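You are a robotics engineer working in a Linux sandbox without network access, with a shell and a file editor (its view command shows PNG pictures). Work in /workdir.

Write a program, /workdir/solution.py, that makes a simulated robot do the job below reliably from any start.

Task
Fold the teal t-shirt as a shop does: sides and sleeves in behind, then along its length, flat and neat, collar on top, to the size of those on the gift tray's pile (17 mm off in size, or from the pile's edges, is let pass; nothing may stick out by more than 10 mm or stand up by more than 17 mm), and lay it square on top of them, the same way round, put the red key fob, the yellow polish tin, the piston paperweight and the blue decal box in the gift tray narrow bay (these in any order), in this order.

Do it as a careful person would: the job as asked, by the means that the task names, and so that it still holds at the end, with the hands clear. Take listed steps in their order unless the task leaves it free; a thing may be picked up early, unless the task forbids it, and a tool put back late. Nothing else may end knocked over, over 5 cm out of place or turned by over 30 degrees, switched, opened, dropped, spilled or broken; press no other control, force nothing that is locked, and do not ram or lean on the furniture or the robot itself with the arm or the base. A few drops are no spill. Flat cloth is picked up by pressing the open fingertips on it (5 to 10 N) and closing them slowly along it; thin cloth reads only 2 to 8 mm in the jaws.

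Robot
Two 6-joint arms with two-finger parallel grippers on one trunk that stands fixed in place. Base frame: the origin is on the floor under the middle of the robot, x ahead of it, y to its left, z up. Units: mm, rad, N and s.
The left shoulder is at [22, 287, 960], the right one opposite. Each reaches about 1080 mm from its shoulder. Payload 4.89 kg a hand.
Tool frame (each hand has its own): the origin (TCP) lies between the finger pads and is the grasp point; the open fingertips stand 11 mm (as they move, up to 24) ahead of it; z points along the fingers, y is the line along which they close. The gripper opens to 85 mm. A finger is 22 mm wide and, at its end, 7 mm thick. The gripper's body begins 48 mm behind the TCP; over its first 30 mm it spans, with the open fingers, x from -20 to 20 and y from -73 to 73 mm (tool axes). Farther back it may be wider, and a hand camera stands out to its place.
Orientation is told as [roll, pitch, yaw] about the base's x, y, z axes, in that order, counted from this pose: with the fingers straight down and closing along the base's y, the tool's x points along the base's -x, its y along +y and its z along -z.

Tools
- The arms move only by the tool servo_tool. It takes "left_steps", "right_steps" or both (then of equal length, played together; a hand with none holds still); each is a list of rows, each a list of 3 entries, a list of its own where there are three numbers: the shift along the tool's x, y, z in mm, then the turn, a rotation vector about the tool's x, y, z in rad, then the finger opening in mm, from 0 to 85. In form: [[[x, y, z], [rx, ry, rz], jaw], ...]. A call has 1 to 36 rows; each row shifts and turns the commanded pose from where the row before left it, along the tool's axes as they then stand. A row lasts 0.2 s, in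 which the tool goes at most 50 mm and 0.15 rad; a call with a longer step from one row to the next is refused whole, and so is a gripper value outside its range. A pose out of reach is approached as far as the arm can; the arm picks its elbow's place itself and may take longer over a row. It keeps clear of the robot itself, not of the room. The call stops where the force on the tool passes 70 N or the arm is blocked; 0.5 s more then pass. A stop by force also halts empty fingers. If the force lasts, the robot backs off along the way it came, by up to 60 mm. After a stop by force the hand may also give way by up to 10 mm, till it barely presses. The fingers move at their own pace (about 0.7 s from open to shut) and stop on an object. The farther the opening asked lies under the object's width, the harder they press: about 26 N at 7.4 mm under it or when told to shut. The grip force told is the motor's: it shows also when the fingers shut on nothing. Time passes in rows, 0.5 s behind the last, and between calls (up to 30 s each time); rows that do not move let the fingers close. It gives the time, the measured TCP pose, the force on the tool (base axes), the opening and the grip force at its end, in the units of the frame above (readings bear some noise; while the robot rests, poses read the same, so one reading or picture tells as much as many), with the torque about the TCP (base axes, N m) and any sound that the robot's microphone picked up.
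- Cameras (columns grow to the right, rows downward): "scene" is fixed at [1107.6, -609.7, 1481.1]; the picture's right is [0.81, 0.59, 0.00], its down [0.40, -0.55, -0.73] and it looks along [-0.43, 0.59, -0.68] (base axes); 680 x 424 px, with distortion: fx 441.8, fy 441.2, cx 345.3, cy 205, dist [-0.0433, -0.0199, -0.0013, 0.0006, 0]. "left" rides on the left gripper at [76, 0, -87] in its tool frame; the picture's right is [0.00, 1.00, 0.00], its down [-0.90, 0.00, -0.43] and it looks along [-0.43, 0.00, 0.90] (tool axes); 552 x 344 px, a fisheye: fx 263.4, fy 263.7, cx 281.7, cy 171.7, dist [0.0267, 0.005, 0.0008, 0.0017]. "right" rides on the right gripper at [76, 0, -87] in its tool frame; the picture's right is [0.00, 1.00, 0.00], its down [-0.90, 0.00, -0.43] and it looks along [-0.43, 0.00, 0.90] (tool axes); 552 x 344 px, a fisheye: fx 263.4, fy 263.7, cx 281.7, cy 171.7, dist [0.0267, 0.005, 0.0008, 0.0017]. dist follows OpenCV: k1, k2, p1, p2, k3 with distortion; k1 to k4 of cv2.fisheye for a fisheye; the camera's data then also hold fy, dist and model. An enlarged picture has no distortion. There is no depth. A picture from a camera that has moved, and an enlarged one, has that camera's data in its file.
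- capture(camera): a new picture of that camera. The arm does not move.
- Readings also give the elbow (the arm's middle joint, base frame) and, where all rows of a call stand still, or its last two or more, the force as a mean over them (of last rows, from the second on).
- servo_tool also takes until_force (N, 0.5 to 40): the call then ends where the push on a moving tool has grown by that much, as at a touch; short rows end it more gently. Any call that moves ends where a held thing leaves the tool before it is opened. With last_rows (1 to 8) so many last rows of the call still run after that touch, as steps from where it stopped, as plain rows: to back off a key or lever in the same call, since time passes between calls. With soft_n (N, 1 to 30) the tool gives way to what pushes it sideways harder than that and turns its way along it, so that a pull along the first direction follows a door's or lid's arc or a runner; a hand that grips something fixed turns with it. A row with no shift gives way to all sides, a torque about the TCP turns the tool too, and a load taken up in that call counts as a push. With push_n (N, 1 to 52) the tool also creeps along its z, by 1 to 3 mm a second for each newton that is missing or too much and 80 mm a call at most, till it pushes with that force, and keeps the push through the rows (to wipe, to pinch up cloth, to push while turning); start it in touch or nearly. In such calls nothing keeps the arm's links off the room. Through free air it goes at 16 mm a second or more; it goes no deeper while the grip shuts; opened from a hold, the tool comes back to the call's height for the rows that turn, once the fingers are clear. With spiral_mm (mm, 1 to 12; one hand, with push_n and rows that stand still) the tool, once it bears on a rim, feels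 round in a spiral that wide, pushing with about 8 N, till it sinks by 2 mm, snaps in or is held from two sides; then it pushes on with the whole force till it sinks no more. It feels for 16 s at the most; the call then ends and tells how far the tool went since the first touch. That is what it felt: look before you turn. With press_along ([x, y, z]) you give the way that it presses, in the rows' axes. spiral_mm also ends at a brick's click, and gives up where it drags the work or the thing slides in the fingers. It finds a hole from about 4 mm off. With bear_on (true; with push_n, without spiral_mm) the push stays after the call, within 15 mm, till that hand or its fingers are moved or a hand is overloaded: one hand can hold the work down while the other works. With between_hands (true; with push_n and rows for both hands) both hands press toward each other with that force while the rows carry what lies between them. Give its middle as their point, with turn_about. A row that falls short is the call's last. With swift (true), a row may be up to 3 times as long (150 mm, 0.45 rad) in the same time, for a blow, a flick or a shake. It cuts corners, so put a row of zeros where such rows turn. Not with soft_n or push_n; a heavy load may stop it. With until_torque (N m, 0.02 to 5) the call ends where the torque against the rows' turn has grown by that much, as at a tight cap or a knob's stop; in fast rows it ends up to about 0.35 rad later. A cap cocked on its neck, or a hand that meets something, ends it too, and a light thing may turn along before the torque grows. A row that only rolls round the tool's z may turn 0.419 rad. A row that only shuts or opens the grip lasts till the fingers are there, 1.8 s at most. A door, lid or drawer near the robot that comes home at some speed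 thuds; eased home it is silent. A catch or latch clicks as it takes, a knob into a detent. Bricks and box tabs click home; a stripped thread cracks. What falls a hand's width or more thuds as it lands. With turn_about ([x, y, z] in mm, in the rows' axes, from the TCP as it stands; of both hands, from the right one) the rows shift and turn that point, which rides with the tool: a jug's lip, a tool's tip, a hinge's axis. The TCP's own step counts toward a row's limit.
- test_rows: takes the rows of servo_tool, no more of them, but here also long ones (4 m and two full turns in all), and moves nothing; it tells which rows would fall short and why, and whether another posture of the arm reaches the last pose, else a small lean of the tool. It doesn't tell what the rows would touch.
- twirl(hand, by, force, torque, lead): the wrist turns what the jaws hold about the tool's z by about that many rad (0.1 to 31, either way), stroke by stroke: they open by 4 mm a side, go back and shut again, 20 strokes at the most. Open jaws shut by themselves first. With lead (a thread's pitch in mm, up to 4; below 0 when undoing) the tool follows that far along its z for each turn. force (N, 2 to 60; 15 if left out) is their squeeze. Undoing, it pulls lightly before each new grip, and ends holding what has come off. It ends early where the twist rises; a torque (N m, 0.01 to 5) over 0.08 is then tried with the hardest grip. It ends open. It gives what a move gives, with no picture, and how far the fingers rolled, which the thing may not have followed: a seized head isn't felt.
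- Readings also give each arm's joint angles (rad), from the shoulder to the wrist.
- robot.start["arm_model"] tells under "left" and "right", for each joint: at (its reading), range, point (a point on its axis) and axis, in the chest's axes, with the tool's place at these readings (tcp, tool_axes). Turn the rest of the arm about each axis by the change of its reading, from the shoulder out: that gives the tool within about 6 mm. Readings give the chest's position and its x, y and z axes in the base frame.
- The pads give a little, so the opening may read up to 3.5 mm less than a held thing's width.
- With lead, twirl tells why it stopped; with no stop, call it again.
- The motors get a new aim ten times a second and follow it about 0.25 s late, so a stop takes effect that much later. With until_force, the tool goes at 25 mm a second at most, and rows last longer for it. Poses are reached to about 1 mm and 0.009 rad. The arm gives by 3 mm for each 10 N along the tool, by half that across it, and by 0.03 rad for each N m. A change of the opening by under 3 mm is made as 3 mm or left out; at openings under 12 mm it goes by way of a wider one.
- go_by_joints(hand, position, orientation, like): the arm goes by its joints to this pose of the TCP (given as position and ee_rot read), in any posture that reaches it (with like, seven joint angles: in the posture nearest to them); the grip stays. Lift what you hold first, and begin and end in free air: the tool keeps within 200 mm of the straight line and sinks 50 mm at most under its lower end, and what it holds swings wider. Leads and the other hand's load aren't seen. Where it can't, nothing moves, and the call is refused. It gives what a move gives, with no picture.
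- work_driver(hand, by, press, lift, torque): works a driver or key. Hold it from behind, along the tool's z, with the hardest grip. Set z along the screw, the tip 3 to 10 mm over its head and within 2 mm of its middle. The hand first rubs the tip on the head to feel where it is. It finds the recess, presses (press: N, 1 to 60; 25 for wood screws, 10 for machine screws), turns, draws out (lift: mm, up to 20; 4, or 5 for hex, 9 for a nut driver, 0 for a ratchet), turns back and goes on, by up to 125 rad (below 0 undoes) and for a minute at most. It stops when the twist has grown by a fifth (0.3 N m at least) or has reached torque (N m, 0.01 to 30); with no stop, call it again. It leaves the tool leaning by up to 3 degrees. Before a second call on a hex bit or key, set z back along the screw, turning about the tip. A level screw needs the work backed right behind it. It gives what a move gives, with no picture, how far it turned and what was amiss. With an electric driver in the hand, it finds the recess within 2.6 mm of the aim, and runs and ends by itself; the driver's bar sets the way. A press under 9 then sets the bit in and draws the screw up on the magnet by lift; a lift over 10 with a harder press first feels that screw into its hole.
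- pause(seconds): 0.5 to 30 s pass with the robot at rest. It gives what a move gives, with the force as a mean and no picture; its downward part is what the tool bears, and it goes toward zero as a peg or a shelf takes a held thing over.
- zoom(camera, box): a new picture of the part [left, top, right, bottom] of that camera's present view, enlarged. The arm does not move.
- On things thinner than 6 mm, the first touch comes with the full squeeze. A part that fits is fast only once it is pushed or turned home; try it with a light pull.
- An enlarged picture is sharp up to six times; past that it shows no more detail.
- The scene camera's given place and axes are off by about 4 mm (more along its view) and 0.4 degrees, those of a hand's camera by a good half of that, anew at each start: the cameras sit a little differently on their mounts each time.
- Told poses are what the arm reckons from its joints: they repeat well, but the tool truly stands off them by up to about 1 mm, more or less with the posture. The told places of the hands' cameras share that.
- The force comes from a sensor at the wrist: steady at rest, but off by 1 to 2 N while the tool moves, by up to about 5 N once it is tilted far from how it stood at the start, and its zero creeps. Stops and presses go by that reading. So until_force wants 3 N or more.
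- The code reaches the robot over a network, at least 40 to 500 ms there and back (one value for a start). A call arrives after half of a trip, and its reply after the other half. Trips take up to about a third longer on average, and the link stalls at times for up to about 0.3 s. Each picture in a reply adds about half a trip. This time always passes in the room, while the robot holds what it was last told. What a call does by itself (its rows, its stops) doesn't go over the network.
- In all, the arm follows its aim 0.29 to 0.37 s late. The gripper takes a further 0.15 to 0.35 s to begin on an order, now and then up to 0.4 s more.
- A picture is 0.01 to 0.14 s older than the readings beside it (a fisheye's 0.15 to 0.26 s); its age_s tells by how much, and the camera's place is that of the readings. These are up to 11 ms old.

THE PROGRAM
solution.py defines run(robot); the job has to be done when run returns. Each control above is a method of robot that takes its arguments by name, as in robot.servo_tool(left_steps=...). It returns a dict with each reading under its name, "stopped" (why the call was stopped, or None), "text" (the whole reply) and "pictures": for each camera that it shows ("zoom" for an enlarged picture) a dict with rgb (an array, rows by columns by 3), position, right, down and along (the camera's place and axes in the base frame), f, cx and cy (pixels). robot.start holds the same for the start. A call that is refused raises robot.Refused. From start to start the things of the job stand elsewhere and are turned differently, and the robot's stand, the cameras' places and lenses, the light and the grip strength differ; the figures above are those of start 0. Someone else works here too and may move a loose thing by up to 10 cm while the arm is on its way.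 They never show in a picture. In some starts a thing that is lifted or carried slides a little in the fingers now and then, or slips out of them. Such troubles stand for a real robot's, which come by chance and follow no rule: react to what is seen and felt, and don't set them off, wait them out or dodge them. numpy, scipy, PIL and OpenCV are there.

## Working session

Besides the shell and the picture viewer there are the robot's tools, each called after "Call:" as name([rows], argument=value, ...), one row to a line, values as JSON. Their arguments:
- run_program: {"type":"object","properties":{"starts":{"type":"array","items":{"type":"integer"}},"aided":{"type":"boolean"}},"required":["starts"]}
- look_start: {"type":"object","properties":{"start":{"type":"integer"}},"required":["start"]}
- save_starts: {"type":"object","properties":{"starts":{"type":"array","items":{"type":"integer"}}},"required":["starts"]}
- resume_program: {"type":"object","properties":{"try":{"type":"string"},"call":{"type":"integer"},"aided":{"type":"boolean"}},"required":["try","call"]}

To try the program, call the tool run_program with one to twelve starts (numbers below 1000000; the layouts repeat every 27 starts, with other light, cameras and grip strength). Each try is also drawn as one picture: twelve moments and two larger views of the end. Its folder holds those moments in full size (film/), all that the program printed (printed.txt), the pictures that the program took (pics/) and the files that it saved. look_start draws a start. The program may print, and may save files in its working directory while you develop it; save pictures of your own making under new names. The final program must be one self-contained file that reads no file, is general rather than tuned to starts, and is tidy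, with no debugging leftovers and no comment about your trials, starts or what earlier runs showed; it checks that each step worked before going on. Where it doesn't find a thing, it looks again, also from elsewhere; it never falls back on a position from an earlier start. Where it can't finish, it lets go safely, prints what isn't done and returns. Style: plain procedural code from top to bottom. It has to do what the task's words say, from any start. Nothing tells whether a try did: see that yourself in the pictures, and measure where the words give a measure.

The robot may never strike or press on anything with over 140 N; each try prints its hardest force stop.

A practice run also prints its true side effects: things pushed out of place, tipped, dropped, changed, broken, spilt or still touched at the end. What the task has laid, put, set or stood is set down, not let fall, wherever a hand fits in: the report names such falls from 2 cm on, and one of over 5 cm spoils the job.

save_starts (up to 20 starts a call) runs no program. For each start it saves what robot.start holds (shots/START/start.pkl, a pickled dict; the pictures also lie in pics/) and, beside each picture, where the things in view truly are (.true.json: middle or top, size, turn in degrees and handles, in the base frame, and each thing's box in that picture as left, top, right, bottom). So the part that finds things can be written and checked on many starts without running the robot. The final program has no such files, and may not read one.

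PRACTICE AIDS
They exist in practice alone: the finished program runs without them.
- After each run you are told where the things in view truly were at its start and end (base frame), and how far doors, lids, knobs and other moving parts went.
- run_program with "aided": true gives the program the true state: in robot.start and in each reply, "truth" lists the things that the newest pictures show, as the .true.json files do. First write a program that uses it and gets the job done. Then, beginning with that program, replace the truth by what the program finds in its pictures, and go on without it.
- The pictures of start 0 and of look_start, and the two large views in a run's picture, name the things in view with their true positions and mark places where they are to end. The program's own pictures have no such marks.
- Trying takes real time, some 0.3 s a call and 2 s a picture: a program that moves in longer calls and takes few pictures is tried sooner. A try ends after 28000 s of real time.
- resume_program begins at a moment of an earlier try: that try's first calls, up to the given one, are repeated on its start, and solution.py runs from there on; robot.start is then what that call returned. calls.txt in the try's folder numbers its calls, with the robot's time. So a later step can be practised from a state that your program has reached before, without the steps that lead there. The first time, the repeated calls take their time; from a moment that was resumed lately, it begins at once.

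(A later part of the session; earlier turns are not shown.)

View /workdir/dev/o.png

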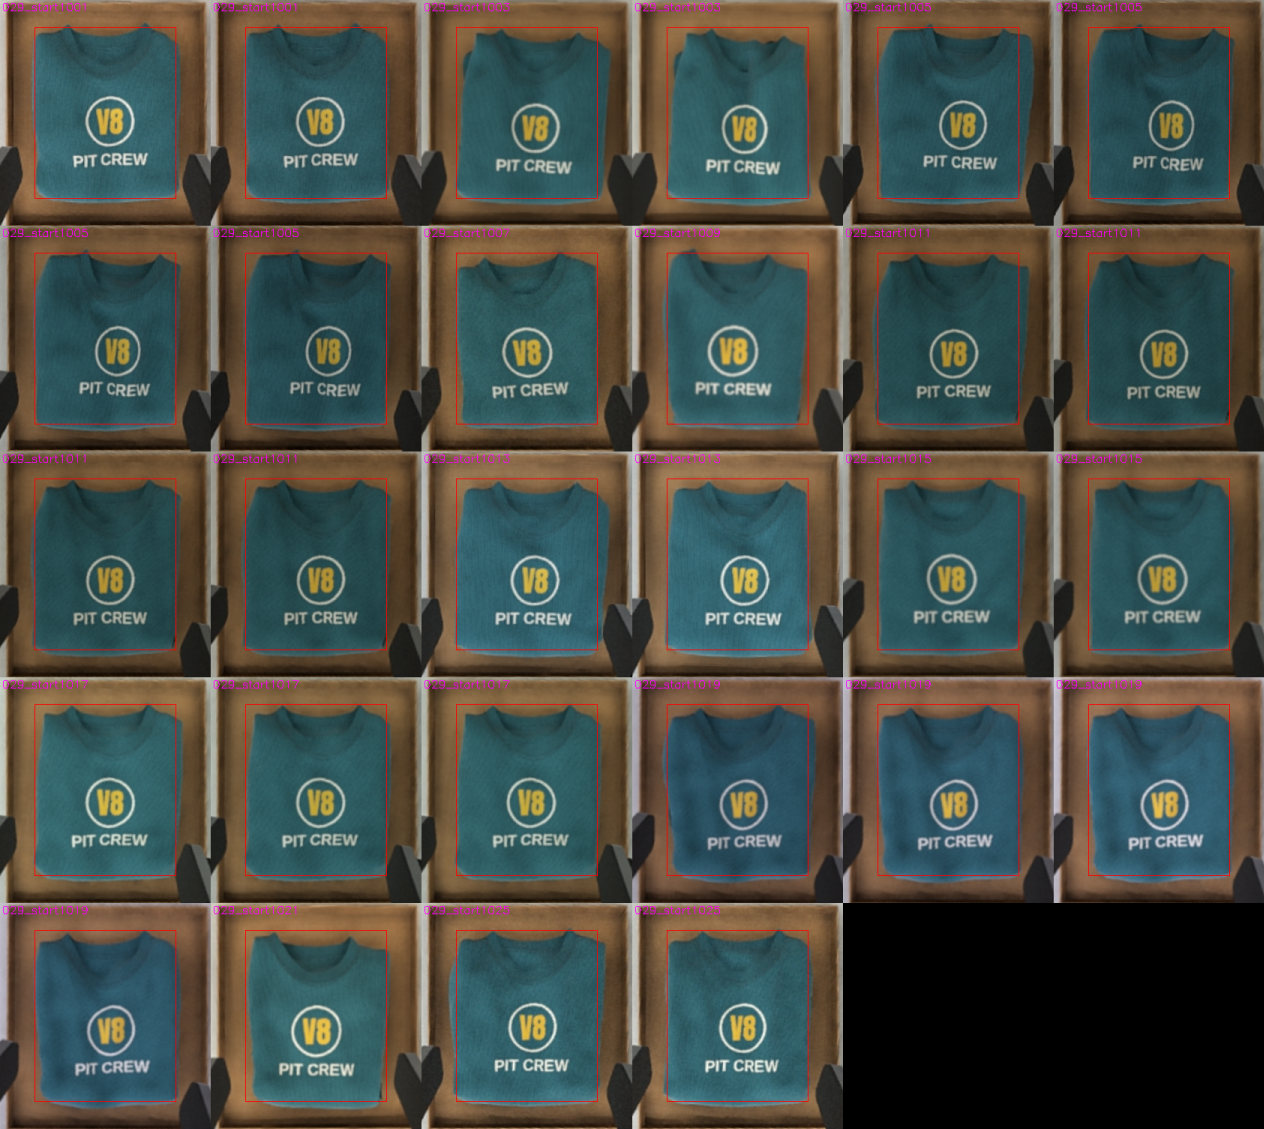

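```bash
cd /workdir/dev; wc -l main.py; cat main.py | sed -n 1,420p
```

```text
1001 main.py
"""Fold the t-shirt onto the gift tray's pile, then put four small things in the narrow bay.

Lengths are in mm and angles in degrees.  A pose on the table is (x, y, bearing); (u, v) are the
distances along that bearing and to its left.  A hand's aim is (position, axes, jaw).
"""
from itertools import product, zip_longest

import cv2
import numpy as np
from scipy import ndimage, optimize
from scipy.spatial.transform import Rotation

HANDS = ('left', 'right')
SIDE = {'left': 1, 'right': -1}
UP = np.array([0.0, 0.0, 1.0])
OPEN = 85
FINGER = 9

TABLE = 740.0
WALL = 22
BAY_FLOOR = TABLE + 4
PILE_TOP = TABLE + 25
TRAY_HALF = (202, 140)
BAY_HALF = (43, 136)
BAY_FROM_TRAY = -155
PILE_HALF = (114, 94)
SHIRT_LENGTH = 451
FOB_WITH_RING_HALF = (38, 17)
TUMBLED_HEIGHT = 50

# Side folds: where the hands pinch the flat shirt, and how high they are when they turn back.
SIDE_GRIP = {'left': (406, -84), 'right': (24, -90)}
SIDE_TILT = {'left': 38, 'right': 42}
SIDE_TURN = {'left': 198, 'right': 184}
SIDE_JAW = 40

# Cross fold: the crease lies this far below the collar, and is pinched this far from its middle.
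CREASE = 230
CREASE_GRIP = 50
CREASE_JAW = 76
HANGING = CREASE + 3 - CREASE_JAW / 2
LAY_FROM, LAY_TO = 120, -90

state = {}
aim = {}
mount_error = {}


class Trouble(Exception):
    """A step went wrong in a way that the program cannot put right."""


# ---------------------------------------------------------------- geometry

def heading(angle):
    return np.array([np.cos(np.radians(angle)), np.sin(np.radians(angle)), 0.0])


def spot(pose, u=0.0, v=0.0, z=0.0):
    """Base-frame point(s) at (u, v) from a pose, at height z."""
    return (np.array([pose[0], pose[1], 0.0]) + np.multiply.outer(u, heading(pose[2]))
            + np.multiply.outer(v, heading(pose[2] + 90)) + np.multiply.outer(z, UP))


def shifted(pose, u=0.0, v=0.0, turn=0.0):
    return np.array([*spot(pose, u, v)[:2], pose[2] + turn])


def local(pose, points):
    """The (u, v) of base-frame point(s) as seen from a pose."""
    offset = points - spot(pose)
    return offset @ heading(pose[2]), offset @ heading(pose[2] + 90)


def hand_axes(yaw=0.0, tilt=0.0):
    """Tool axes with the fingers down, leaning by tilt toward the bearing yaw."""
    return Rotation.from_euler('ZY', [yaw, -tilt], degrees=True).as_matrix() @ np.diag([-1, 1, -1])


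def tips_at(point, axes, jaw):
    """The aim that puts the lowest edge of the fingertips at a point."""
    ahead = np.sqrt(57 ** 2 - (jaw / 2 - 5) ** 2) - 32.8 + 0.9 * jaw / OPEN
    return point - axes[:, 2] * ahead + UP * 9 * abs(axes[2, 0]), axes, jaw


def arm_links(hand, position, axes):
    """The arm's spare reach at a tool pose, and its links as (end, end, radius)."""
    across, along = axes[:, 0], axes[:, 2]
    shoulder = np.array([60.0, 420.0 * SIDE[hand], 960.0])
    wrist = position - 242 * along
    span = wrist - shoulder
    bearing = np.degrees(np.arctan2(span[1], span[0])
                         + SIDE[hand] * np.arcsin(134 / np.hypot(span[0], span[1])))
    out, inward = heading(bearing), heading(bearing - 90 * SIDE[hand])
    offset = np.cross(along, heading(bearing + 90))
    offset /= np.linalg.norm(offset)
    far, high = (span - 100 * offset) @ out, (span - 100 * offset)[2]
    length = min(np.hypot(far, high), 816.9)
    rise = np.arctan2(high, far) + np.arccos((425 ** 2 + length ** 2 - 392 ** 2) / (850 * length))
    elbow = shoulder + 425 * (np.cos(rise) * out + np.sin(rise) * UP)
    fore = shoulder + far * out + high * UP
    return 817 - np.hypot(far, high), [
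        (shoulder + 138 * inward, elbow + 138 * inward, 50),
        (elbow + 27 * inward, elbow + 147 * inward, 55),
        (elbow + 7 * inward, fore + 7 * inward, 38),
        (fore - 13 * inward, fore + 127 * inward, 40),
        (wrist - 110 * offset, wrist + 10 * offset, 40),
        (wrist - 20 * along, position - 95 * along, 42),
        (position - 95 * along, position + 15 * along, 22),
        (position - 120 * along, position + 80 * across - 90 * along, 24),
        (position - 110 * along, position - 50 * across - 105 * along, 28)]


def spare_reach(aims):
    return min(arm_links(hand, *aims[hand][:2])[0] for hand in HANDS if hand in aims)


def drawn_in(hand, position, axes):
    """The aim of an open hand at a position, or as much nearer as the arm needs."""
    position = np.array(position, float)
    while arm_links(hand, position, axes)[0] < 22:
        position[0] -= 5
    return position, axes, OPEN


def arm_gap(aims):
    """The least distance between the two arms."""
    left, right = (arm_links(hand, *aims[hand][:2])[1] for hand in HANDS)
    gaps = []
    for (a, b, radius), (c, d, other) in product(left, right):
        points = np.linspace(a, b, 24) - c
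        share = np.clip(points @ (d - c) / ((d - c) @ (d - c)), 0, 1)
        gaps.append(np.linalg.norm(points - np.outer(share, d - c), axis=1).min() - radius - other)
    return min(gaps)


# ---------------------------------------------------------------- moving

def reading(hand, name):
    return state['reply'][f'{hand}_{name}']


def aim_where_it_is(hand, jaw):
    axes = Rotation.from_euler('xyz', reading(hand, 'ee_rot')).as_matrix() @ hand_axes()
    aim[hand] = (np.array(reading(hand, 'position'), float), axes, jaw)


def move(*stops, **options):
    """Go in straight lines through the stops.

    A stop holds an aim for each hand that moves (None keeps a part of it), and may ask for a
    longest step or a least number of rows.  Returns why the robot stopped early, or None.
    """
    hands = [hand for hand in HANDS if any(hand in stop for stop in stops)]
    path = {hand: [aim[hand]] for hand in hands}
    for stop in stops:
        legs, rows = {}, stop.get('rows', 1)
        for hand in hands:
            start = path[hand][-1]
            end = [a if b is None else b for a, b in zip_longest(start, stop.get(hand, ()))]
            shift = end[0] - start[0]
            turn = Rotation.from_matrix(start[1].T @ end[1]).as_rotvec()
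            legs[hand] = start, shift, turn, end[2]
            rows = max(rows, int(np.ceil(np.linalg.norm(shift) / stop.get('step', 48))),
                       int(np.ceil(np.linalg.norm(turn) / 0.14)))
        for hand, (start, shift, turn, jaw) in legs.items():
            for share in np.arange(1, rows + 1) / rows:
                axes = start[1] @ Rotation.from_rotvec(turn * share).as_matrix()
                path[hand].append((start[0] + shift * share, axes, jaw))
    for first in range(0, len(path[hands[0]]) - 1, 36):
        part = {hand: path[hand][first:first + 37] for hand in hands}
        steps = {f'{hand}_steps': [[(a[1].T @ (b[0] - a[0])).tolist(),
                                    Rotation.from_matrix(a[1].T @ b[1]).as_rotvec().tolist(),
                                    float(b[2])] for a, b in zip(part[hand], part[hand][1:])]
                 for hand in hands}
        state['reply'] = state['robot'].servo_tool(**steps, **options)
        aim.update({hand: part[hand][-1] for hand in hands})
        stopped = state['reply']['stopped']
        miss = max(np.linalg.norm(reading(hand, 'position') - aim[hand][0]) for hand in hands)
        if stopped or miss > 13:
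            for hand in hands:
                aim_where_it_is(hand, aim[hand][2])
            return stopped or 'a hand fell short of its aim'
    return None


def move_surely(*stops):
    stopped = move(*stops)
    if stopped:
        raise Trouble(stopped)


def nudged(shift, hands=HANDS, jaw=None, **pace):
    """A stop at which the hands stand by shift away from their present aims."""
    return dict({hand: (aim[hand][0] + shift, None, jaw) for hand in hands}, **pace)


def feel_down(hand, depth, force=4):
    """Lower a hand by depth at most; tells whether it touched something."""
    return bool(move(nudged(-UP * depth, [hand], step=4), until_force=force))


# ---------------------------------------------------------------- seeing

def mirrored(half):
    return np.array(half + [(u, -v) for u, v in half[::-1]], float)


def oblong(half_length, half_width):
    return mirrored([(half_length, half_width), (-half_length, half_width)])


def disc(radius):
    return np.array([radius * heading(angle)[:2] for angle in range(0, 360, 15)])


# For each thing: its colour, its outline (anticlockwise) and the heights of its sides.
LOOKS = {
    't-shirt': ('teal', mirrored([(431, 12), (434, 36), (446, 54), (436, 64), (404, 142),
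                                  (340, 258), (248, 207), (262, 166.5), (-1.5, 166.5)]), 1, 3),
    'gift tray': ('brown', oblong(*TRAY_HALF), 0, WALL),
    'pile': ('teal', mirrored([(89, 20), (100, 50), (80, 87), (-20, 88), (-102, 83), (-113, 55)]),
             10, 20),
    'piston paperweight': ('grey', disc(21), 0, 39),
    'yellow polish tin': ('yellow', disc(26.5), 14, 22),
    'blue decal box': ('blue', oblong(28, 17), 0, 20),
    'red key fob': ('red', oblong(30, 17), 2, 15),
}
SMALL_THINGS = ('piston paperweight', 'yellow polish tin', 'blue decal box', 'red key fob')

# What an open finger hides in its hand's picture, in pixels from the picture's centre.
FINGER_IN_PICTURE = np.array([(118, 26), (78, 26), (76, 72), (104, 122), (100, 138), (0, 138),
                              (0, 200), (290, 200), (222, 92), (190, 78), (156, 82)])


def prepared(picture):
    """A hand's picture, with its colours relative to the table's white and its clear part."""
    rgb = cv2.GaussianBlur(np.asarray(picture['rgb'], np.float32), (0, 0), 0.7)
    centre = np.array([picture['cx'], picture['cy']])
    clear = np.zeros(rgb.shape[:2], np.uint8)
    cv2.circle(clear, tuple(int(c) for c in centre), int(1.05 * picture['f']), 1, -1)
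    for side in (1, -1):
        cv2.fillPoly(clear, [np.int32(centre + FINGER_IN_PICTURE * (side, 1))], 0)
    pale = np.where(clear, rgb.min(axis=2), 0)
    low, high = np.percentile(pale[clear > 0], (82, 97))
    white = np.median(rgb[(pale >= low) & (pale <= high)], axis=0)
    axes = np.column_stack([picture['right'], picture['down'], picture['along']])
    return dict(picture, colour=rgb / white, clear=np.float32(clear), axes=axes)


def remounted(picture, error):
    """A picture whose camera is shifted along and turned about its own axes."""
    turn = Rotation.from_rotvec(np.radians(error[3:6])).as_matrix()
    return dict(picture, position=picture['position'] + picture['axes'] @ error[:3],
                axes=picture['axes'] @ turn)


def look(hand, position, axes):
    """Take a hand to a place, let it come to rest, and take a picture with its camera."""
    move_surely({hand: drawn_in(hand, position, axes)}, {'rows': 2})
    picture = prepared(state['robot'].capture(camera=hand)['pictures'][hand])
    return remounted(picture, mount_error[hand])


def sample(picture, layer, points):
    """A layer of a fisheye picture at a grid of base-frame points; 0 outside of it."""
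    x, y, z = np.moveaxis((points - picture['position']) @ picture['axes'], -1, 0)
    off_axis = np.hypot(x, y) + 1e-9
    angle = np.arctan2(off_axis, z)
    scale = angle * np.polyval([*picture['dist'][3::-1], 1], angle ** 2) / off_axis
    return cv2.remap(layer, np.float32(picture['f'] * x * scale + picture['cx']),
                     np.float32(picture['fy'] * y * scale + picture['cy']), cv2.INTER_LINEAR)


def from_above(picture, layer, pose, half_length, half_width, z, pitch=1):
    """A layer as a map of the plane at height z, with its u and v."""
    u, v = np.meshgrid(np.arange(-half_length, half_length + 1, pitch),
                       np.arange(-half_width, half_width + 1, pitch), indexing='ij')
    return sample(picture, layer, spot(pose, u, v, z)), u, v


def evidence(picture, colour):
    """1 where the picture has this colour, -1 where it has not, 0 where it is hidden."""
    r, g, b = cv2.split(picture['colour'])
    top = picture['colour'].max(axis=2) + 0.03
    score = {'teal': np.minimum(np.minimum(g, b) - r - 0.22 * top, g - 0.62 * b),
             'brown': np.minimum(r - b - 0.24 * top, r - g - 0.06 * top),
             'red': r - np.maximum(g, b) - 0.48 * top,
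             'yellow': np.minimum(r, g) - b - 0.46 * top,
             'blue': b - np.maximum(r, g) - 0.3 * top}[colour]
    return np.clip(score / (0.08 * top), -1, 1) * picture['clear']


def rim(outline, spacing=3):
    """Evenly spaced points on an outline, with their outward normals."""
    points, normals = [], []
    for a, b in zip(outline, np.roll(outline, -1, axis=0)):
        length = np.linalg.norm(b - a)
        count = int(np.ceil(length / spacing))
        points += [a + (b - a) * (i + 0.5) / count for i in range(count)]
        normals += [np.array([b[1] - a[1], a[0] - b[0]]) / length] * count
    return np.array(points), np.array(normals)


def trace_rim(picture, name, pose):
    """Where a coloured thing's rim is seen close to its outline at a pose.

    Gives the points of the outline that have such a rim, their normals, the base-frame points
    seen, and the share of the visible outline that they make up.
    """
    colour, outline, low, high = LOOKS[name]
    band = 12 if np.abs(outline).max() > 60 else 6
    points, normals = rim(outline, band / 2)
    edge, out = spot(pose, *points.T), spot((0, 0, pose[2]), *normals.T)
    facing = ((picture['position'] - edge) * out).sum(axis=1) > 0
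    edge[:, 2] = TABLE + np.where(facing, low, high)
    across = edge + np.multiply.outer(np.linspace(-band, band, 25)[1::2], out)
    values = sample(picture, evidence(picture, colour), across)
    visible = sample(picture, picture['clear'], across).min(axis=0) > 0.9
    fits = visible & (values[0] > 0) & (values[-1] < 0)
    seen = edge + out * band * values.mean(axis=0)[:, None]
    return points[fits], normals[fits], seen[fits], fits.sum() / max(visible.sum(), 0.7 * len(fits))


def outside_by(pose, points, normals, seen):
    return ((np.column_stack(local(pose, seen)) - points) * normals).sum(axis=1)


def find_coloured(picture, name, near, radius, turns):
    """Match a thing's outline to its colour: over the whole area first, then to its rim."""
    colour, outline, low, high = LOOKS[name]
    size = np.linalg.norm(outline, axis=1).max()
    pitch = 4 if size > 60 else 2
    half = int(size / pitch) + 5
    span = int(radius / pitch + half) * pitch
    view, u, v = from_above(picture, evidence(picture, colour), near, span, span,
                            TABLE + (low + high) / 2, pitch)
    best, pose = -np.inf, None
    for turn in turns:
        inside = np.zeros((2 * half + 1, 2 * half + 1), np.uint8)
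        corners = spot((0, 0, turn), *outline.T)[:, 1::-1] / pitch + half
        cv2.fillPoly(inside, [np.int32(np.round(corners * 16))], 1, shift=4)
        inner = inside - cv2.erode(inside, np.ones((7, 7)))
        outer = cv2.dilate(inside, np.ones((7, 7))) - inside
        match = cv2.matchTemplate(view, np.float32(inner / inner.sum() - outer / outer.sum()),
                                  cv2.TM_CCORR)
        i, j = np.unravel_index(match.argmax(), match.shape)
        if match[i, j] > best:
            best, pose = match[i, j], shifted(near, u[i + half, 0], v[0, j + half], turn)
    for _ in range(4):
        points, normals, seen, share = trace_rim(picture, name, pose)
        levers = points[:, 0] * normals[:, 1] - points[:, 1] * normals[:, 0]
        effects = np.column_stack([normals, levers / size, np.ones(len(points))])
        step = np.linalg.solve(effects.T @ effects + np.eye(4),
                               effects.T @ outside_by(pose, points, normals, seen))
        pose = shifted(pose, step[0], step[1], np.degrees(step[2] / size))
    return pose, share


def pale_grey(picture):
    colour = picture['colour']
    grey = (np.ptp(colour, axis=2) < 0.25 * colour.max(axis=2)) & (colour.mean(axis=2) > 0.55)
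    return grey * picture['clear']


def shading(picture, near, span, z):
    """How the brightness changes per mm along u and along v, on the plane at height z."""
    view = from_above(picture, picture['colour'].mean(axis=2), near, span, span, z)[0]
    return np.gradient(cv2.GaussianBlur(np.log(view + 0.05), (0, 0), 1.2))


def find_grey(picture, name, near, radius):
    """Find a round, pale grey thing by the sharp circle round its plain top."""
    _, outline, _, high = LOOKS[name]
    size = int(outline.max())
    span = int(radius) + 3 * size
    grey, u, v = from_above(picture, pale_grey(picture), near, span, span, TABLE + high)
    slope_u, slope_v = shading(picture, near, span, TABLE + high)
    ring = -40 * np.maximum(ndimage.uniform_filter(np.hypot(slope_u, slope_v), size + 2) - 0.01, 0)
    for cos, sin, _ in map(heading, range(0, 360, 10)):
        outward, sideways = slope_u * cos + slope_v * sin, slope_v * cos - slope_u * sin
        crossing = np.clip((np.abs(outward) - 3 * np.abs(sideways)) / 0.01, -0.5, 1)
        ring += np.roll(crossing, (-round(size * cos), -round(size * sin)), axis=(0, 1)) / 36
    ring *= ndimage.uniform_filter(grey, size + 8) > 0.95
    ring *= np.maximum(np.abs(u), np.abs(v)) <= radius + size
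    best = np.unravel_index(ring.argmax(), ring.shape)
    return shifted(near, u[best], v[best]), ring[best] * (max(abs(u[best]), abs(v[best])) < radius)


def find_fallen_grey(picture, near, radius, tray):
    """Find a grey thing on its side: by its colour in the tray, by its rough look on the table."""
    grey, u, v = from_above(picture, pale_grey(picture), near, radius, radius, TABLE + WALL + 4)
    slope = np.hypot(*shading(picture, near, radius, TABLE + WALL + 4))
    rough = np.minimum(slope / 0.028, 1) * (ndimage.minimum_filter(grey, 5) > 0.5)
    along, across = local(tray, spot(near, u, v))
    in_tray = (np.abs(along) < TRAY_HALF[0] - 3) & (np.abs(across) < TRAY_HALF[1] - 3)
    metal = np.where(in_tray, grey * (along < 45 - PILE_HALF[0]), rough)
    score = ndimage.uniform_filter(metal, 37) - 0.3 * ndimage.uniform_filter(metal, 74)
    best = np.unravel_index(score.argmax(), score.shape)
    return shifted(near, u[best], v[best]), disc(25), score[best] - 0.48


def largest_patch(mask):
    patches = ndimage.label(ndimage.binary_opening(mask, iterations=2))[0]
    largest = np.bincount(patches[patches > 0], minlength=2)[1:].argmax() + 1
    return ndimage.binary_fill_holes(patches == largest)


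def find_fallen(picture, name, near, radius, tray):
    """The pose and outline of a thing that does not lie flat, and a score above 0 if it is seen."""
    if LOOKS[name][0] == 'grey':
        return find_fallen_grey(picture, near, radius, tray)
    layer = evidence(picture, LOOKS[name][0])
    view, u, v = from_above(picture, layer, near, radius, radius, TABLE + WALL + 4)
    patch = largest_patch(view > 0.3)
    if not 300 < patch.sum() < 3500:
        return None, None, 0
    middle, sides, angle = cv2.minAreaRect(np.float32([u[patch], v[patch]]).T.copy())
    return shifted(near, *middle, angle), oblong(sides[0] / 2, sides[1] / 2), 0.1
```

```bash
cd /workdir/dev; cat main.py | sed -n 420,780p
```

```text
def match_thing(picture, name, near, radius, turn=None):
    """A thing's likeliest pose within radius (and turn) of the pose near, and how well it fits."""
    colour, outline = LOOKS[name][:2]
    if colour == 'grey':
        return find_grey(picture, name, near, radius)
    if turn is not None:
        turns = np.arange(-turn, turn + 1, 3)
    else:
        turns = np.arange(-90, 90, 10) if len(outline) == 4 else [0]
    return find_coloured(picture, name, near, radius, turns)


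def least_match(name):
    return 0.27 if LOOKS[name][0] == 'grey' else 0.66


def find(picture, name, near, radius, turn):
    pose, match = match_thing(picture, name, near, radius, turn)
    return pose if match > least_match(name) else None


def search(hand, name, near, radius, turn, places):
    """Look for a thing from one place after another; gives its pose and the picture."""
    for place in places:
        picture = look(hand, place, hand_axes())
        pose = find(picture, name, near, radius, turn)
        if pose is not None:
            return pose, picture
    raise Trouble(f'the {name} is not to be found')


def calibrate(hand, name, near):
    """Find out how a hand's camera sits on its mount, from three views of one large thing."""
    place = aim[hand][0]
    views = []
    for yaw, shift in ((0, (0, 0, 0)), (70, (-30, -85, 0)), (-70, (-30, 85, 0))):
        picture = look(hand, place + shift, hand_axes(yaw))
        pose = find(picture, name, near, 130, 18)
        if pose is None or np.linalg.norm(pose[:2] - near[:2]) > 30:
            return
        views.append((picture, *trace_rim(picture, name, pose)[:3]))

    def misfit(guess):
        misses = [guess[:6] / (3, 3, 5, 0.3, 0.3, 0.3)]
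        for picture, points, normals, seen in views:
            true = remounted(picture, guess)
            rays = (seen - picture['position']) @ picture['axes'] @ true['axes'].T
            seen = true['position'] + rays * (seen[:, 2:] - true['position'][2]) / rays[:, 2:]
            misses.append((outside_by(near + guess[6:9], points, normals, seen) - guess[9]) / 3)
        return np.concatenate(misses)

    fit = optimize.least_squares(misfit, np.zeros(10))
    if np.std(fit.fun) < 0.8 and np.abs(fit.fun[:6]).max() < 4:
        mount_error[hand] = fit.x[:6]


def table_edge(picture, shirt):
    """The x of the table's near edge, in front of the shirt."""
    centre = (shirt[0] - 60, shirt[1], 0)
    view, u, _ = from_above(picture, picture['colour'].min(axis=2), centre, 140, 200, TABLE)
    pale = ndimage.minimum_filter1d(view > 0.6, 5, axis=0)
    return centre[0] + np.median(u[pale.argmax(axis=0), 0]) - 2


def cloth_from_above(picture, pose, half_length, half_width, z):
    """The largest teal patch about a pose as a mask, with its u and v."""
    view, u, v = from_above(picture, evidence(picture, 'teal'), pose, half_length, half_width, z)
    cloth = largest_patch(view > 0)
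    if not cloth.any():
        raise Trouble('the t-shirt is not where it was laid')
    return cloth, u, v


def see_tray(tray):
    """The poses of the tray and of its pile, seen from straight before the tray."""
    for _ in range(3):
        places = [spot(tray, u, 0, TABLE + z) for u, z in ((-110, 300), (-190, 360), (-150, 400))]
        seen, picture = search('right', 'gift tray', tray, 130, 18, places)
        pile = find(picture, 'pile', shifted(seen, 43), 30, 3)
        if pile is not None and np.linalg.norm(seen[:2] - tray[:2]) < 30:
            return seen, np.array([*pile[:2], seen[2]])
        tray = seen
    raise Trouble('the pile in the tray is not to be found')


# ---------------------------------------------------------------- folding

def pinch(grips, thickness):
    """Press both hands' open fingertips on the cloth, and shut them along it."""
    for press in (0.7, 1.5, 2.2):
        move_surely({hand: (p + UP * 50, axes, jaw) for hand, (p, axes, jaw) in grips.items()},
                    dict({hand: (grips[hand][0] + UP * (thickness + 5),) for hand in HANDS},
                         step=25))
        for hand in HANDS:
            feel_down(hand, thickness + 13)
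        move_surely(nudged(-UP * press), nudged(-UP * press, jaw=0))
        if holds_cloth():
            return
        move_surely(dict({hand: (None, None, grips[hand][2]) for hand in HANDS}, rows=3))
    raise Trouble('the fingers get no hold of the t-shirt')


def holds_cloth():
    return all(reading(hand, 'finger_gap') > 1.6 for hand in HANDS)


def carry_cloth(*stops):
    move_surely(*stops)
    if not holds_cloth():
        raise Trouble('the t-shirt slipped out of the fingers')


def side_grips(shirt, height=2):
    """Aims at the shirt's shoulder and hem, on the line of its right side fold."""
    line = np.subtract(SIDE_GRIP['left'], SIDE_GRIP['right'])
    yaw = shirt[2] + np.degrees(np.arctan2(line[1], line[0]))
    return {hand: tips_at(spot(shirt, *SIDE_GRIP[hand], TABLE + height),
                          hand_axes(yaw, SIDE_TILT[hand]), SIDE_JAW) for hand in HANDS}


def side_grip_margin(shirt):
    return min(min(spare_reach(grips) - 15, arm_gap(grips) - 35)
               for grips in (side_grips(shirt), side_grips(shirt, 60)))


def plan_drag(shirt, tray, edge):
    """The poses of a hand that drags the flat shirt by its hem until both hands can grip it."""
    press = (50, -20)
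    path = [shifted(shirt, *press)]
    while len(path) < 70 and side_grip_margin(shirt) < 20:
        room = local(tray, spot(shirt, *LOOKS['t-shirt'][1].T))[1].min() - TRAY_HALF[1]
        step = np.array([np.clip(edge + 26 - spot(shirt, *SIDE_GRIP['right'])[0], -4, 0),
                         -4 if room > 12 else 0, 0])
        if np.abs(step).max() < 1:
            break
        lever = spot(path[-1]) - spot(shirt, 240)
        step[2] = np.degrees(np.cross(lever, step)[2] / (165 ** 2 + lever @ lever))
        path.append(path[-1] + step)
        shirt = shifted(path[-1], -press[0], -press[1])
    return path, shirt


def see_shirt(near, radius):
    places = [spot((*near[:2], 0), u, v, TABLE + z)
              for u, v, z in ((70, 0, 340), (20, 60, 400), (120, -50, 380))]
    return search('left', 't-shirt', near, radius, 33, places)


def bring_in_reach(shirt, tray, edge):
    """Slide the flat shirt to where both hands reach it, and give its pose there."""
    for attempt in range(3):
        path, end = plan_drag(shirt, tray, edge)
        if len(path) < 4 or (attempt and side_grip_margin(shirt) > 8):
            break
        axes = hand_axes(shirt[2])
        move_surely({'left': tips_at(spot(path[0], z=TABLE + 60), axes, OPEN)},
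                    {'left': tips_at(spot(path[0], z=TABLE + 9), axes, OPEN), 'step': 25})
        feel_down('left', 15)
        z = aim['left'][0][2]
        move_surely(*[{'left': (spot(pose, z=z), hand_axes(pose[2]))} for pose in path[::-3][::-1]])
        move_surely(nudged(UP * 40, ['left']))
        shirt, _ = see_shirt(end, 130)
    if side_grip_margin(shirt) < -12:
        raise Trouble('the t-shirt cannot be brought within reach of both hands')
    return shirt


def crease_grips(crease, z, pitch=0.0, twist=0.0, jaw=0):
    """Aims on the crease, the hands leaning toward each other.

    Pitch swings the fingers forward.  Twist (0 to 1) rolls the hands inward, which keeps the
    hanging side folds from spreading.
    """
    swing = Rotation.from_euler('ZY', [crease[2], -pitch], degrees=True).as_matrix()
    return {hand: tips_at(spot(crease, 0, (CREASE_GRIP - 4 * twist) * SIDE[hand], z),
                          swing @ hand_axes(-90 * SIDE[hand], 27 + 9 * twist), jaw)
            for hand in HANDS}


def fold_sides(shirt, tray, edge):
    """Hang the shirt from its right fold line, and lay it down in an S.

    The left side lands first and the front is laid back over it; the right side hangs from the
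    fingers and ends behind too.  Gives the pose of the crease that is to come.
    """
    move_surely({'left': (spot(shirt, 300, -60, TABLE + 210), hand_axes(shirt[2], 38), SIDE_JAW),
                 'right': (np.array([560, -50, TABLE + 210]), hand_axes(shirt[2], 42), SIDE_JAW)})
    pinch(side_grips(shirt), 2)
    tray_corner = spot(tray, -TRAY_HALF[0], TRAY_HALF[1])
    turning = (min(edge + 15, 630), max(375, tray_corner[1] + 230), 10)
    apart = np.linalg.norm(np.subtract(SIDE_GRIP['left'], SIDE_GRIP['right'])) + 1

    def held(u, left, right, rolls, **pace):
        """The hands at their (v, height), the cloth taut between them and rolled about it."""
        hem = spot(turning, u, right[0], TABLE + right[1])
        line = spot(turning, u, left[0], TABLE + left[1]) - hem
        line = (line + heading(turning[2]) * np.sqrt(apart ** 2 - line @ line)) / apart
        yaw, rise = np.degrees([np.arctan2(line[1], line[0]), np.arcsin(line[2])])
        for hand, point, roll in zip(HANDS, (hem + line * apart, hem), rolls):
            rolled = Rotation.from_rotvec(line * np.radians(roll)).as_matrix()
            pace[hand] = tips_at(point, rolled @ hand_axes(yaw, SIDE_TILT[hand] + rise), 0)
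        return pace

    left, right = SIDE_TURN['left'], SIDE_TURN['right']
    carry_cloth(nudged(np.array([-5, 10, 50]), step=17),
                held(-60, (-140, 220), (-140, 220), (-5, 22), step=30),
                held(-70, (-180, 365), (-180, 365), (-5, 22), step=30), {'rows': 14})
    carry_cloth(held(-50, (-175, 345), (-175, 345), (-5, 24), rows=2),
                held(-15, (-130, left + 70), (-130, right + 82), (-10, 30), step=18),
                held(0, (-50, left), (-50, right), (-10, 33), step=18),
                held(0, (0, left), (0, right), (-10, 33), step=18),
                held(0, (-20, left - 18), (-20, right - 18), (-8, 33), rows=2),
                held(0, (54 - left, 54), (54 - right, 54), (8, 22), step=15),
                held(0, (15 - left, 15), (15 - right, 15), (14, 18), step=15),
                held(0, (-15 - left, 10), (-15 - right, 10), (14, 18), step=10))

    hem = shifted(turning, 0, -37 - right, -1 - np.degrees((left - right) / apart))
    crease = shifted(hem, SHIRT_LENGTH - CREASE - 36, 95)
    pull = 0
    while pull < 120 and spare_reach(crease_grips(shifted(crease, -pull), TABLE + 52)) < 28:
        pull += 5
    crease = shifted(crease, -pull)
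    ahead, aside = heading(turning[2]), heading(turning[2] + 90)
    carry_cloth(nudged(-heading(crease[2]) * pull - aside * 5, step=14))
    move_surely(nudged(-aside * 11 + UP * 3.5, jaw=26), {'rows': 2},
                nudged(-aside * 16 - ahead * 20 + UP * 60, rows=3),
                {'left': drawn_in('left', spot(crease, z=TABLE + 320), hand_axes(crease[2])),
                 'right': drawn_in('right', spot(tray, -110, 0, TABLE + 300), hand_axes())})
    return crease


def see_strip(crease):
    """Check that the side folds made a strip of the pile's width, and find its crease."""
    picture = look('left', spot(crease, z=TABLE + 320), hand_axes(crease[2]))
    cloth, u, v = cloth_from_above(picture, crease, 300, 150, TABLE + 12)
    rows = np.flatnonzero((u[:, 0] > -40) & (u[:, 0] < 180) & cloth.any(axis=1))
    if len(rows) < 150 or abs(np.median(cloth[rows].sum(axis=1)) - 2 * PILE_HALF[1]) > 45:
        raise Trouble('the sides of the t-shirt did not fold in')
    middles = [(v[row, cloth[row]].min() + v[row, cloth[row]].max()) / 2 for row in rows]
    slope, middle = np.polyfit(u[rows, 0], middles, 1)
    on_left = v > middle + slope * CREASE
    along = (u[cloth & on_left].max() + u[cloth & ~on_left].max()) / 2 - CREASE
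    return shifted(crease, along, middle + slope * along, np.degrees(np.arctan(slope)))


def lay_start(pile):
    """How far along the pile both hands reach with the shirt hanging from them."""
    start = LAY_FROM
    while spare_reach(crease_grips(shifted(pile, start), PILE_TOP + HANGING + 20, 60, 1)) < 14:
        start -= 2
    return start


def slide_tray(tray, shift):
    """Take the tray by its near wall, and slide it over the table."""
    axes = hand_axes(tray[2] + 90)
    wall = spot(tray, 2 - TRAY_HALF[0], 0, BAY_FLOOR + 6)
    move_surely({'right': tips_at(wall + UP * 110, axes, 26)},
                {'right': tips_at(wall + UP * 20, axes, 26), 'step': 30})
    if feel_down('right', 20, 6):
        raise Trouble('something is in the way at the wall of the tray')
    move_surely(nudged(0, ['right'], jaw=0), nudged(shift, ['right'], step=10), {'rows': 2})
    move_surely(nudged(0, ['right'], jaw=26), nudged(UP * 110, ['right'], step=30))
    return tray + shift


def left_aside():
    return np.array([600, 400, TABLE + 260]), hand_axes(-30, 10), OPEN


def fold_onto_pile(crease, pile):
    """Lift the strip by its crease, so that it folds, and lay it on the pile, collar first."""
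    grips = crease_grips(crease, TABLE + 2, jaw=CREASE_JAW)
    move_surely({'left': (spot(crease, -40, 130, TABLE + 190), *grips['left'][1:]),
                 'right': (spot(crease, -80, -170, TABLE + 190), *grips['right'][1:])})
    pinch(grips, 14)
    carry_cloth(dict(crease_grips(shifted(crease, -2, -2), TABLE + 48, 3, 0.3), step=14),
                dict(crease_grips(shifted(crease, -15, -15), TABLE + 135, 15, 1), step=20),
                dict(crease_grips(shifted(crease, -40, -40), TABLE + 265, 30, 1), step=25),
                {'rows': 2})

    def over_pile(u, height, pitch, twist, **pace):
        return dict(crease_grips(shifted(pile, u, -1.5), PILE_TOP + height, pitch, twist), **pace)

    start = lay_start(pile)
    carry_cloth(over_pile(start, HANGING + 28, 60, 1, step=32), {'rows': 8})
    carry_cloth(over_pile(start, HANGING + 6, 60, 1, rows=2),
                over_pile(LAY_FROM - 100, HANGING - 86, 57, 1, step=16),
                over_pile(LAY_TO + 30, 28, 52, 0.2, step=16),
                over_pile(LAY_TO, 12, 50, 0, step=10))
    ahead = heading(pile[2])
    loose = ahead * 6 + UP * 7
    move_surely(nudged(loose, jaw=30), {'rows': 2},
                nudged(loose - ahead * 48 + UP * 28, rows=4),
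                nudged(loose - ahead * 80 + UP * 150, step=40),
                {'left': left_aside(),
                 'right': (spot(pile, -70, 0, TABLE + 160), hand_axes(174, -38), 70)})


def pat_flat(pile):
    """Press the air out of the folded shirt, from its crease to its collar."""
    axes = hand_axes(174, -38)
    stops = []
    for u, v, height in ((-100, -36, 5), (-100, 36, 5), (-70, 20, 9), (-70, -20, 9), (-35, -30, 9),
                         (-35, 30, 9), (0, 15, 9), (0, -15, 9), (35, -30, 9), (35, 30, 9),
                         (62, 22, 8), (62, -22, 8)):
        above = {'right': tips_at(spot(pile, u, v, PILE_TOP + 47), axes, 70)}
        down = {'right': tips_at(spot(pile, u, v, PILE_TOP + height), axes, 70), 'rows': 3}
        if min(spare_reach(above), spare_reach(down)) > 12:
            stops += [above, down, {}, above, {}]
    move_surely(*stops)


def see_folded(pile):
    """The (u, v) on the pile of every point that the folded shirt covers."""
    picture = look('right', spot(pile, -55, 2, TABLE + 245), hand_axes(174, -32))
    cloth, u, v = cloth_from_above(picture, pile, 155, 140, PILE_TOP + 16)
    return u[cloth], v[cloth]


def push_sides_in(pile, edges):
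    """Push both sides of the folded shirt in, twice as far as they stand out: they spring back."""
    forward = Rotation.from_euler('ZY', [pile[2], -45], degrees=True).as_matrix()

    def beside(u, halves, height, step):
        return dict({hand: tips_at(spot(pile, u, (half + 11) * SIDE[hand], PILE_TOP + height),
                                   forward @ hand_axes(-90 * SIDE[hand], 6), 0)
                     for hand, half in zip(HANDS, halves)}, step=step)

    apart = np.max(list(edges.values()), axis=0) + 14
    stops = [{'left': (spot(pile, -120, 230, TABLE + 200), hand_axes(-70, 10), 0),
              'right': (spot(pile, -50, -130, TABLE + 190), hand_axes(130, -10), 0)},
             beside(min(edges), apart, 90, 48)]
    for u, halves in edges.items():
        inward = np.clip(2 * (PILE_HALF[1] - 3) - halves, 72, PILE_HALF[1] - 3)
        stops += [beside(u, apart, 7, 25), beside(u, inward, 7, 8), {}, beside(u, apart, 7, 16)]
    move_surely(*stops, beside(20, apart, 120, 48), {'left': left_aside()})


def square_up(pile):
    """Bring the folded shirt's sides flush with the pile, and say so if it still does not fit."""
    u, v = see_folded(pile)
    for _ in range(3):
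        edges = {at: np.array([np.max(SIDE[hand] * v[np.abs(u - at) < 20], initial=0)
                               for hand in HANDS]) for at in (-60, -25, 10, 45, 80)}
        edges = {at: halves for at, halves in edges.items() if halves.max() > PILE_HALF[1] - 2}
        if np.abs(v).max() <= PILE_HALF[1] + 2 or not edges:
            break
        push_sides_in(pile, edges)
        u, v = see_folded(pile)
    beyond = np.array([[-u.min(), -v.min()], [u.max(), v.max()]]) - PILE_HALF
    off = max(np.abs(beyond).max(), np.abs(beyond.sum(axis=0)).max())
    if off > 17:
        print(f'Not quite done: the folded t-shirt is {off:.0f} mm off the edges of the pile.')


def do_shirt(shirt, tray, edge):
    """Fold the shirt onto the pile; a tray that is too far off is drawn near and put back."""
    shirt = bring_in_reach(shirt, tray, edge)
```

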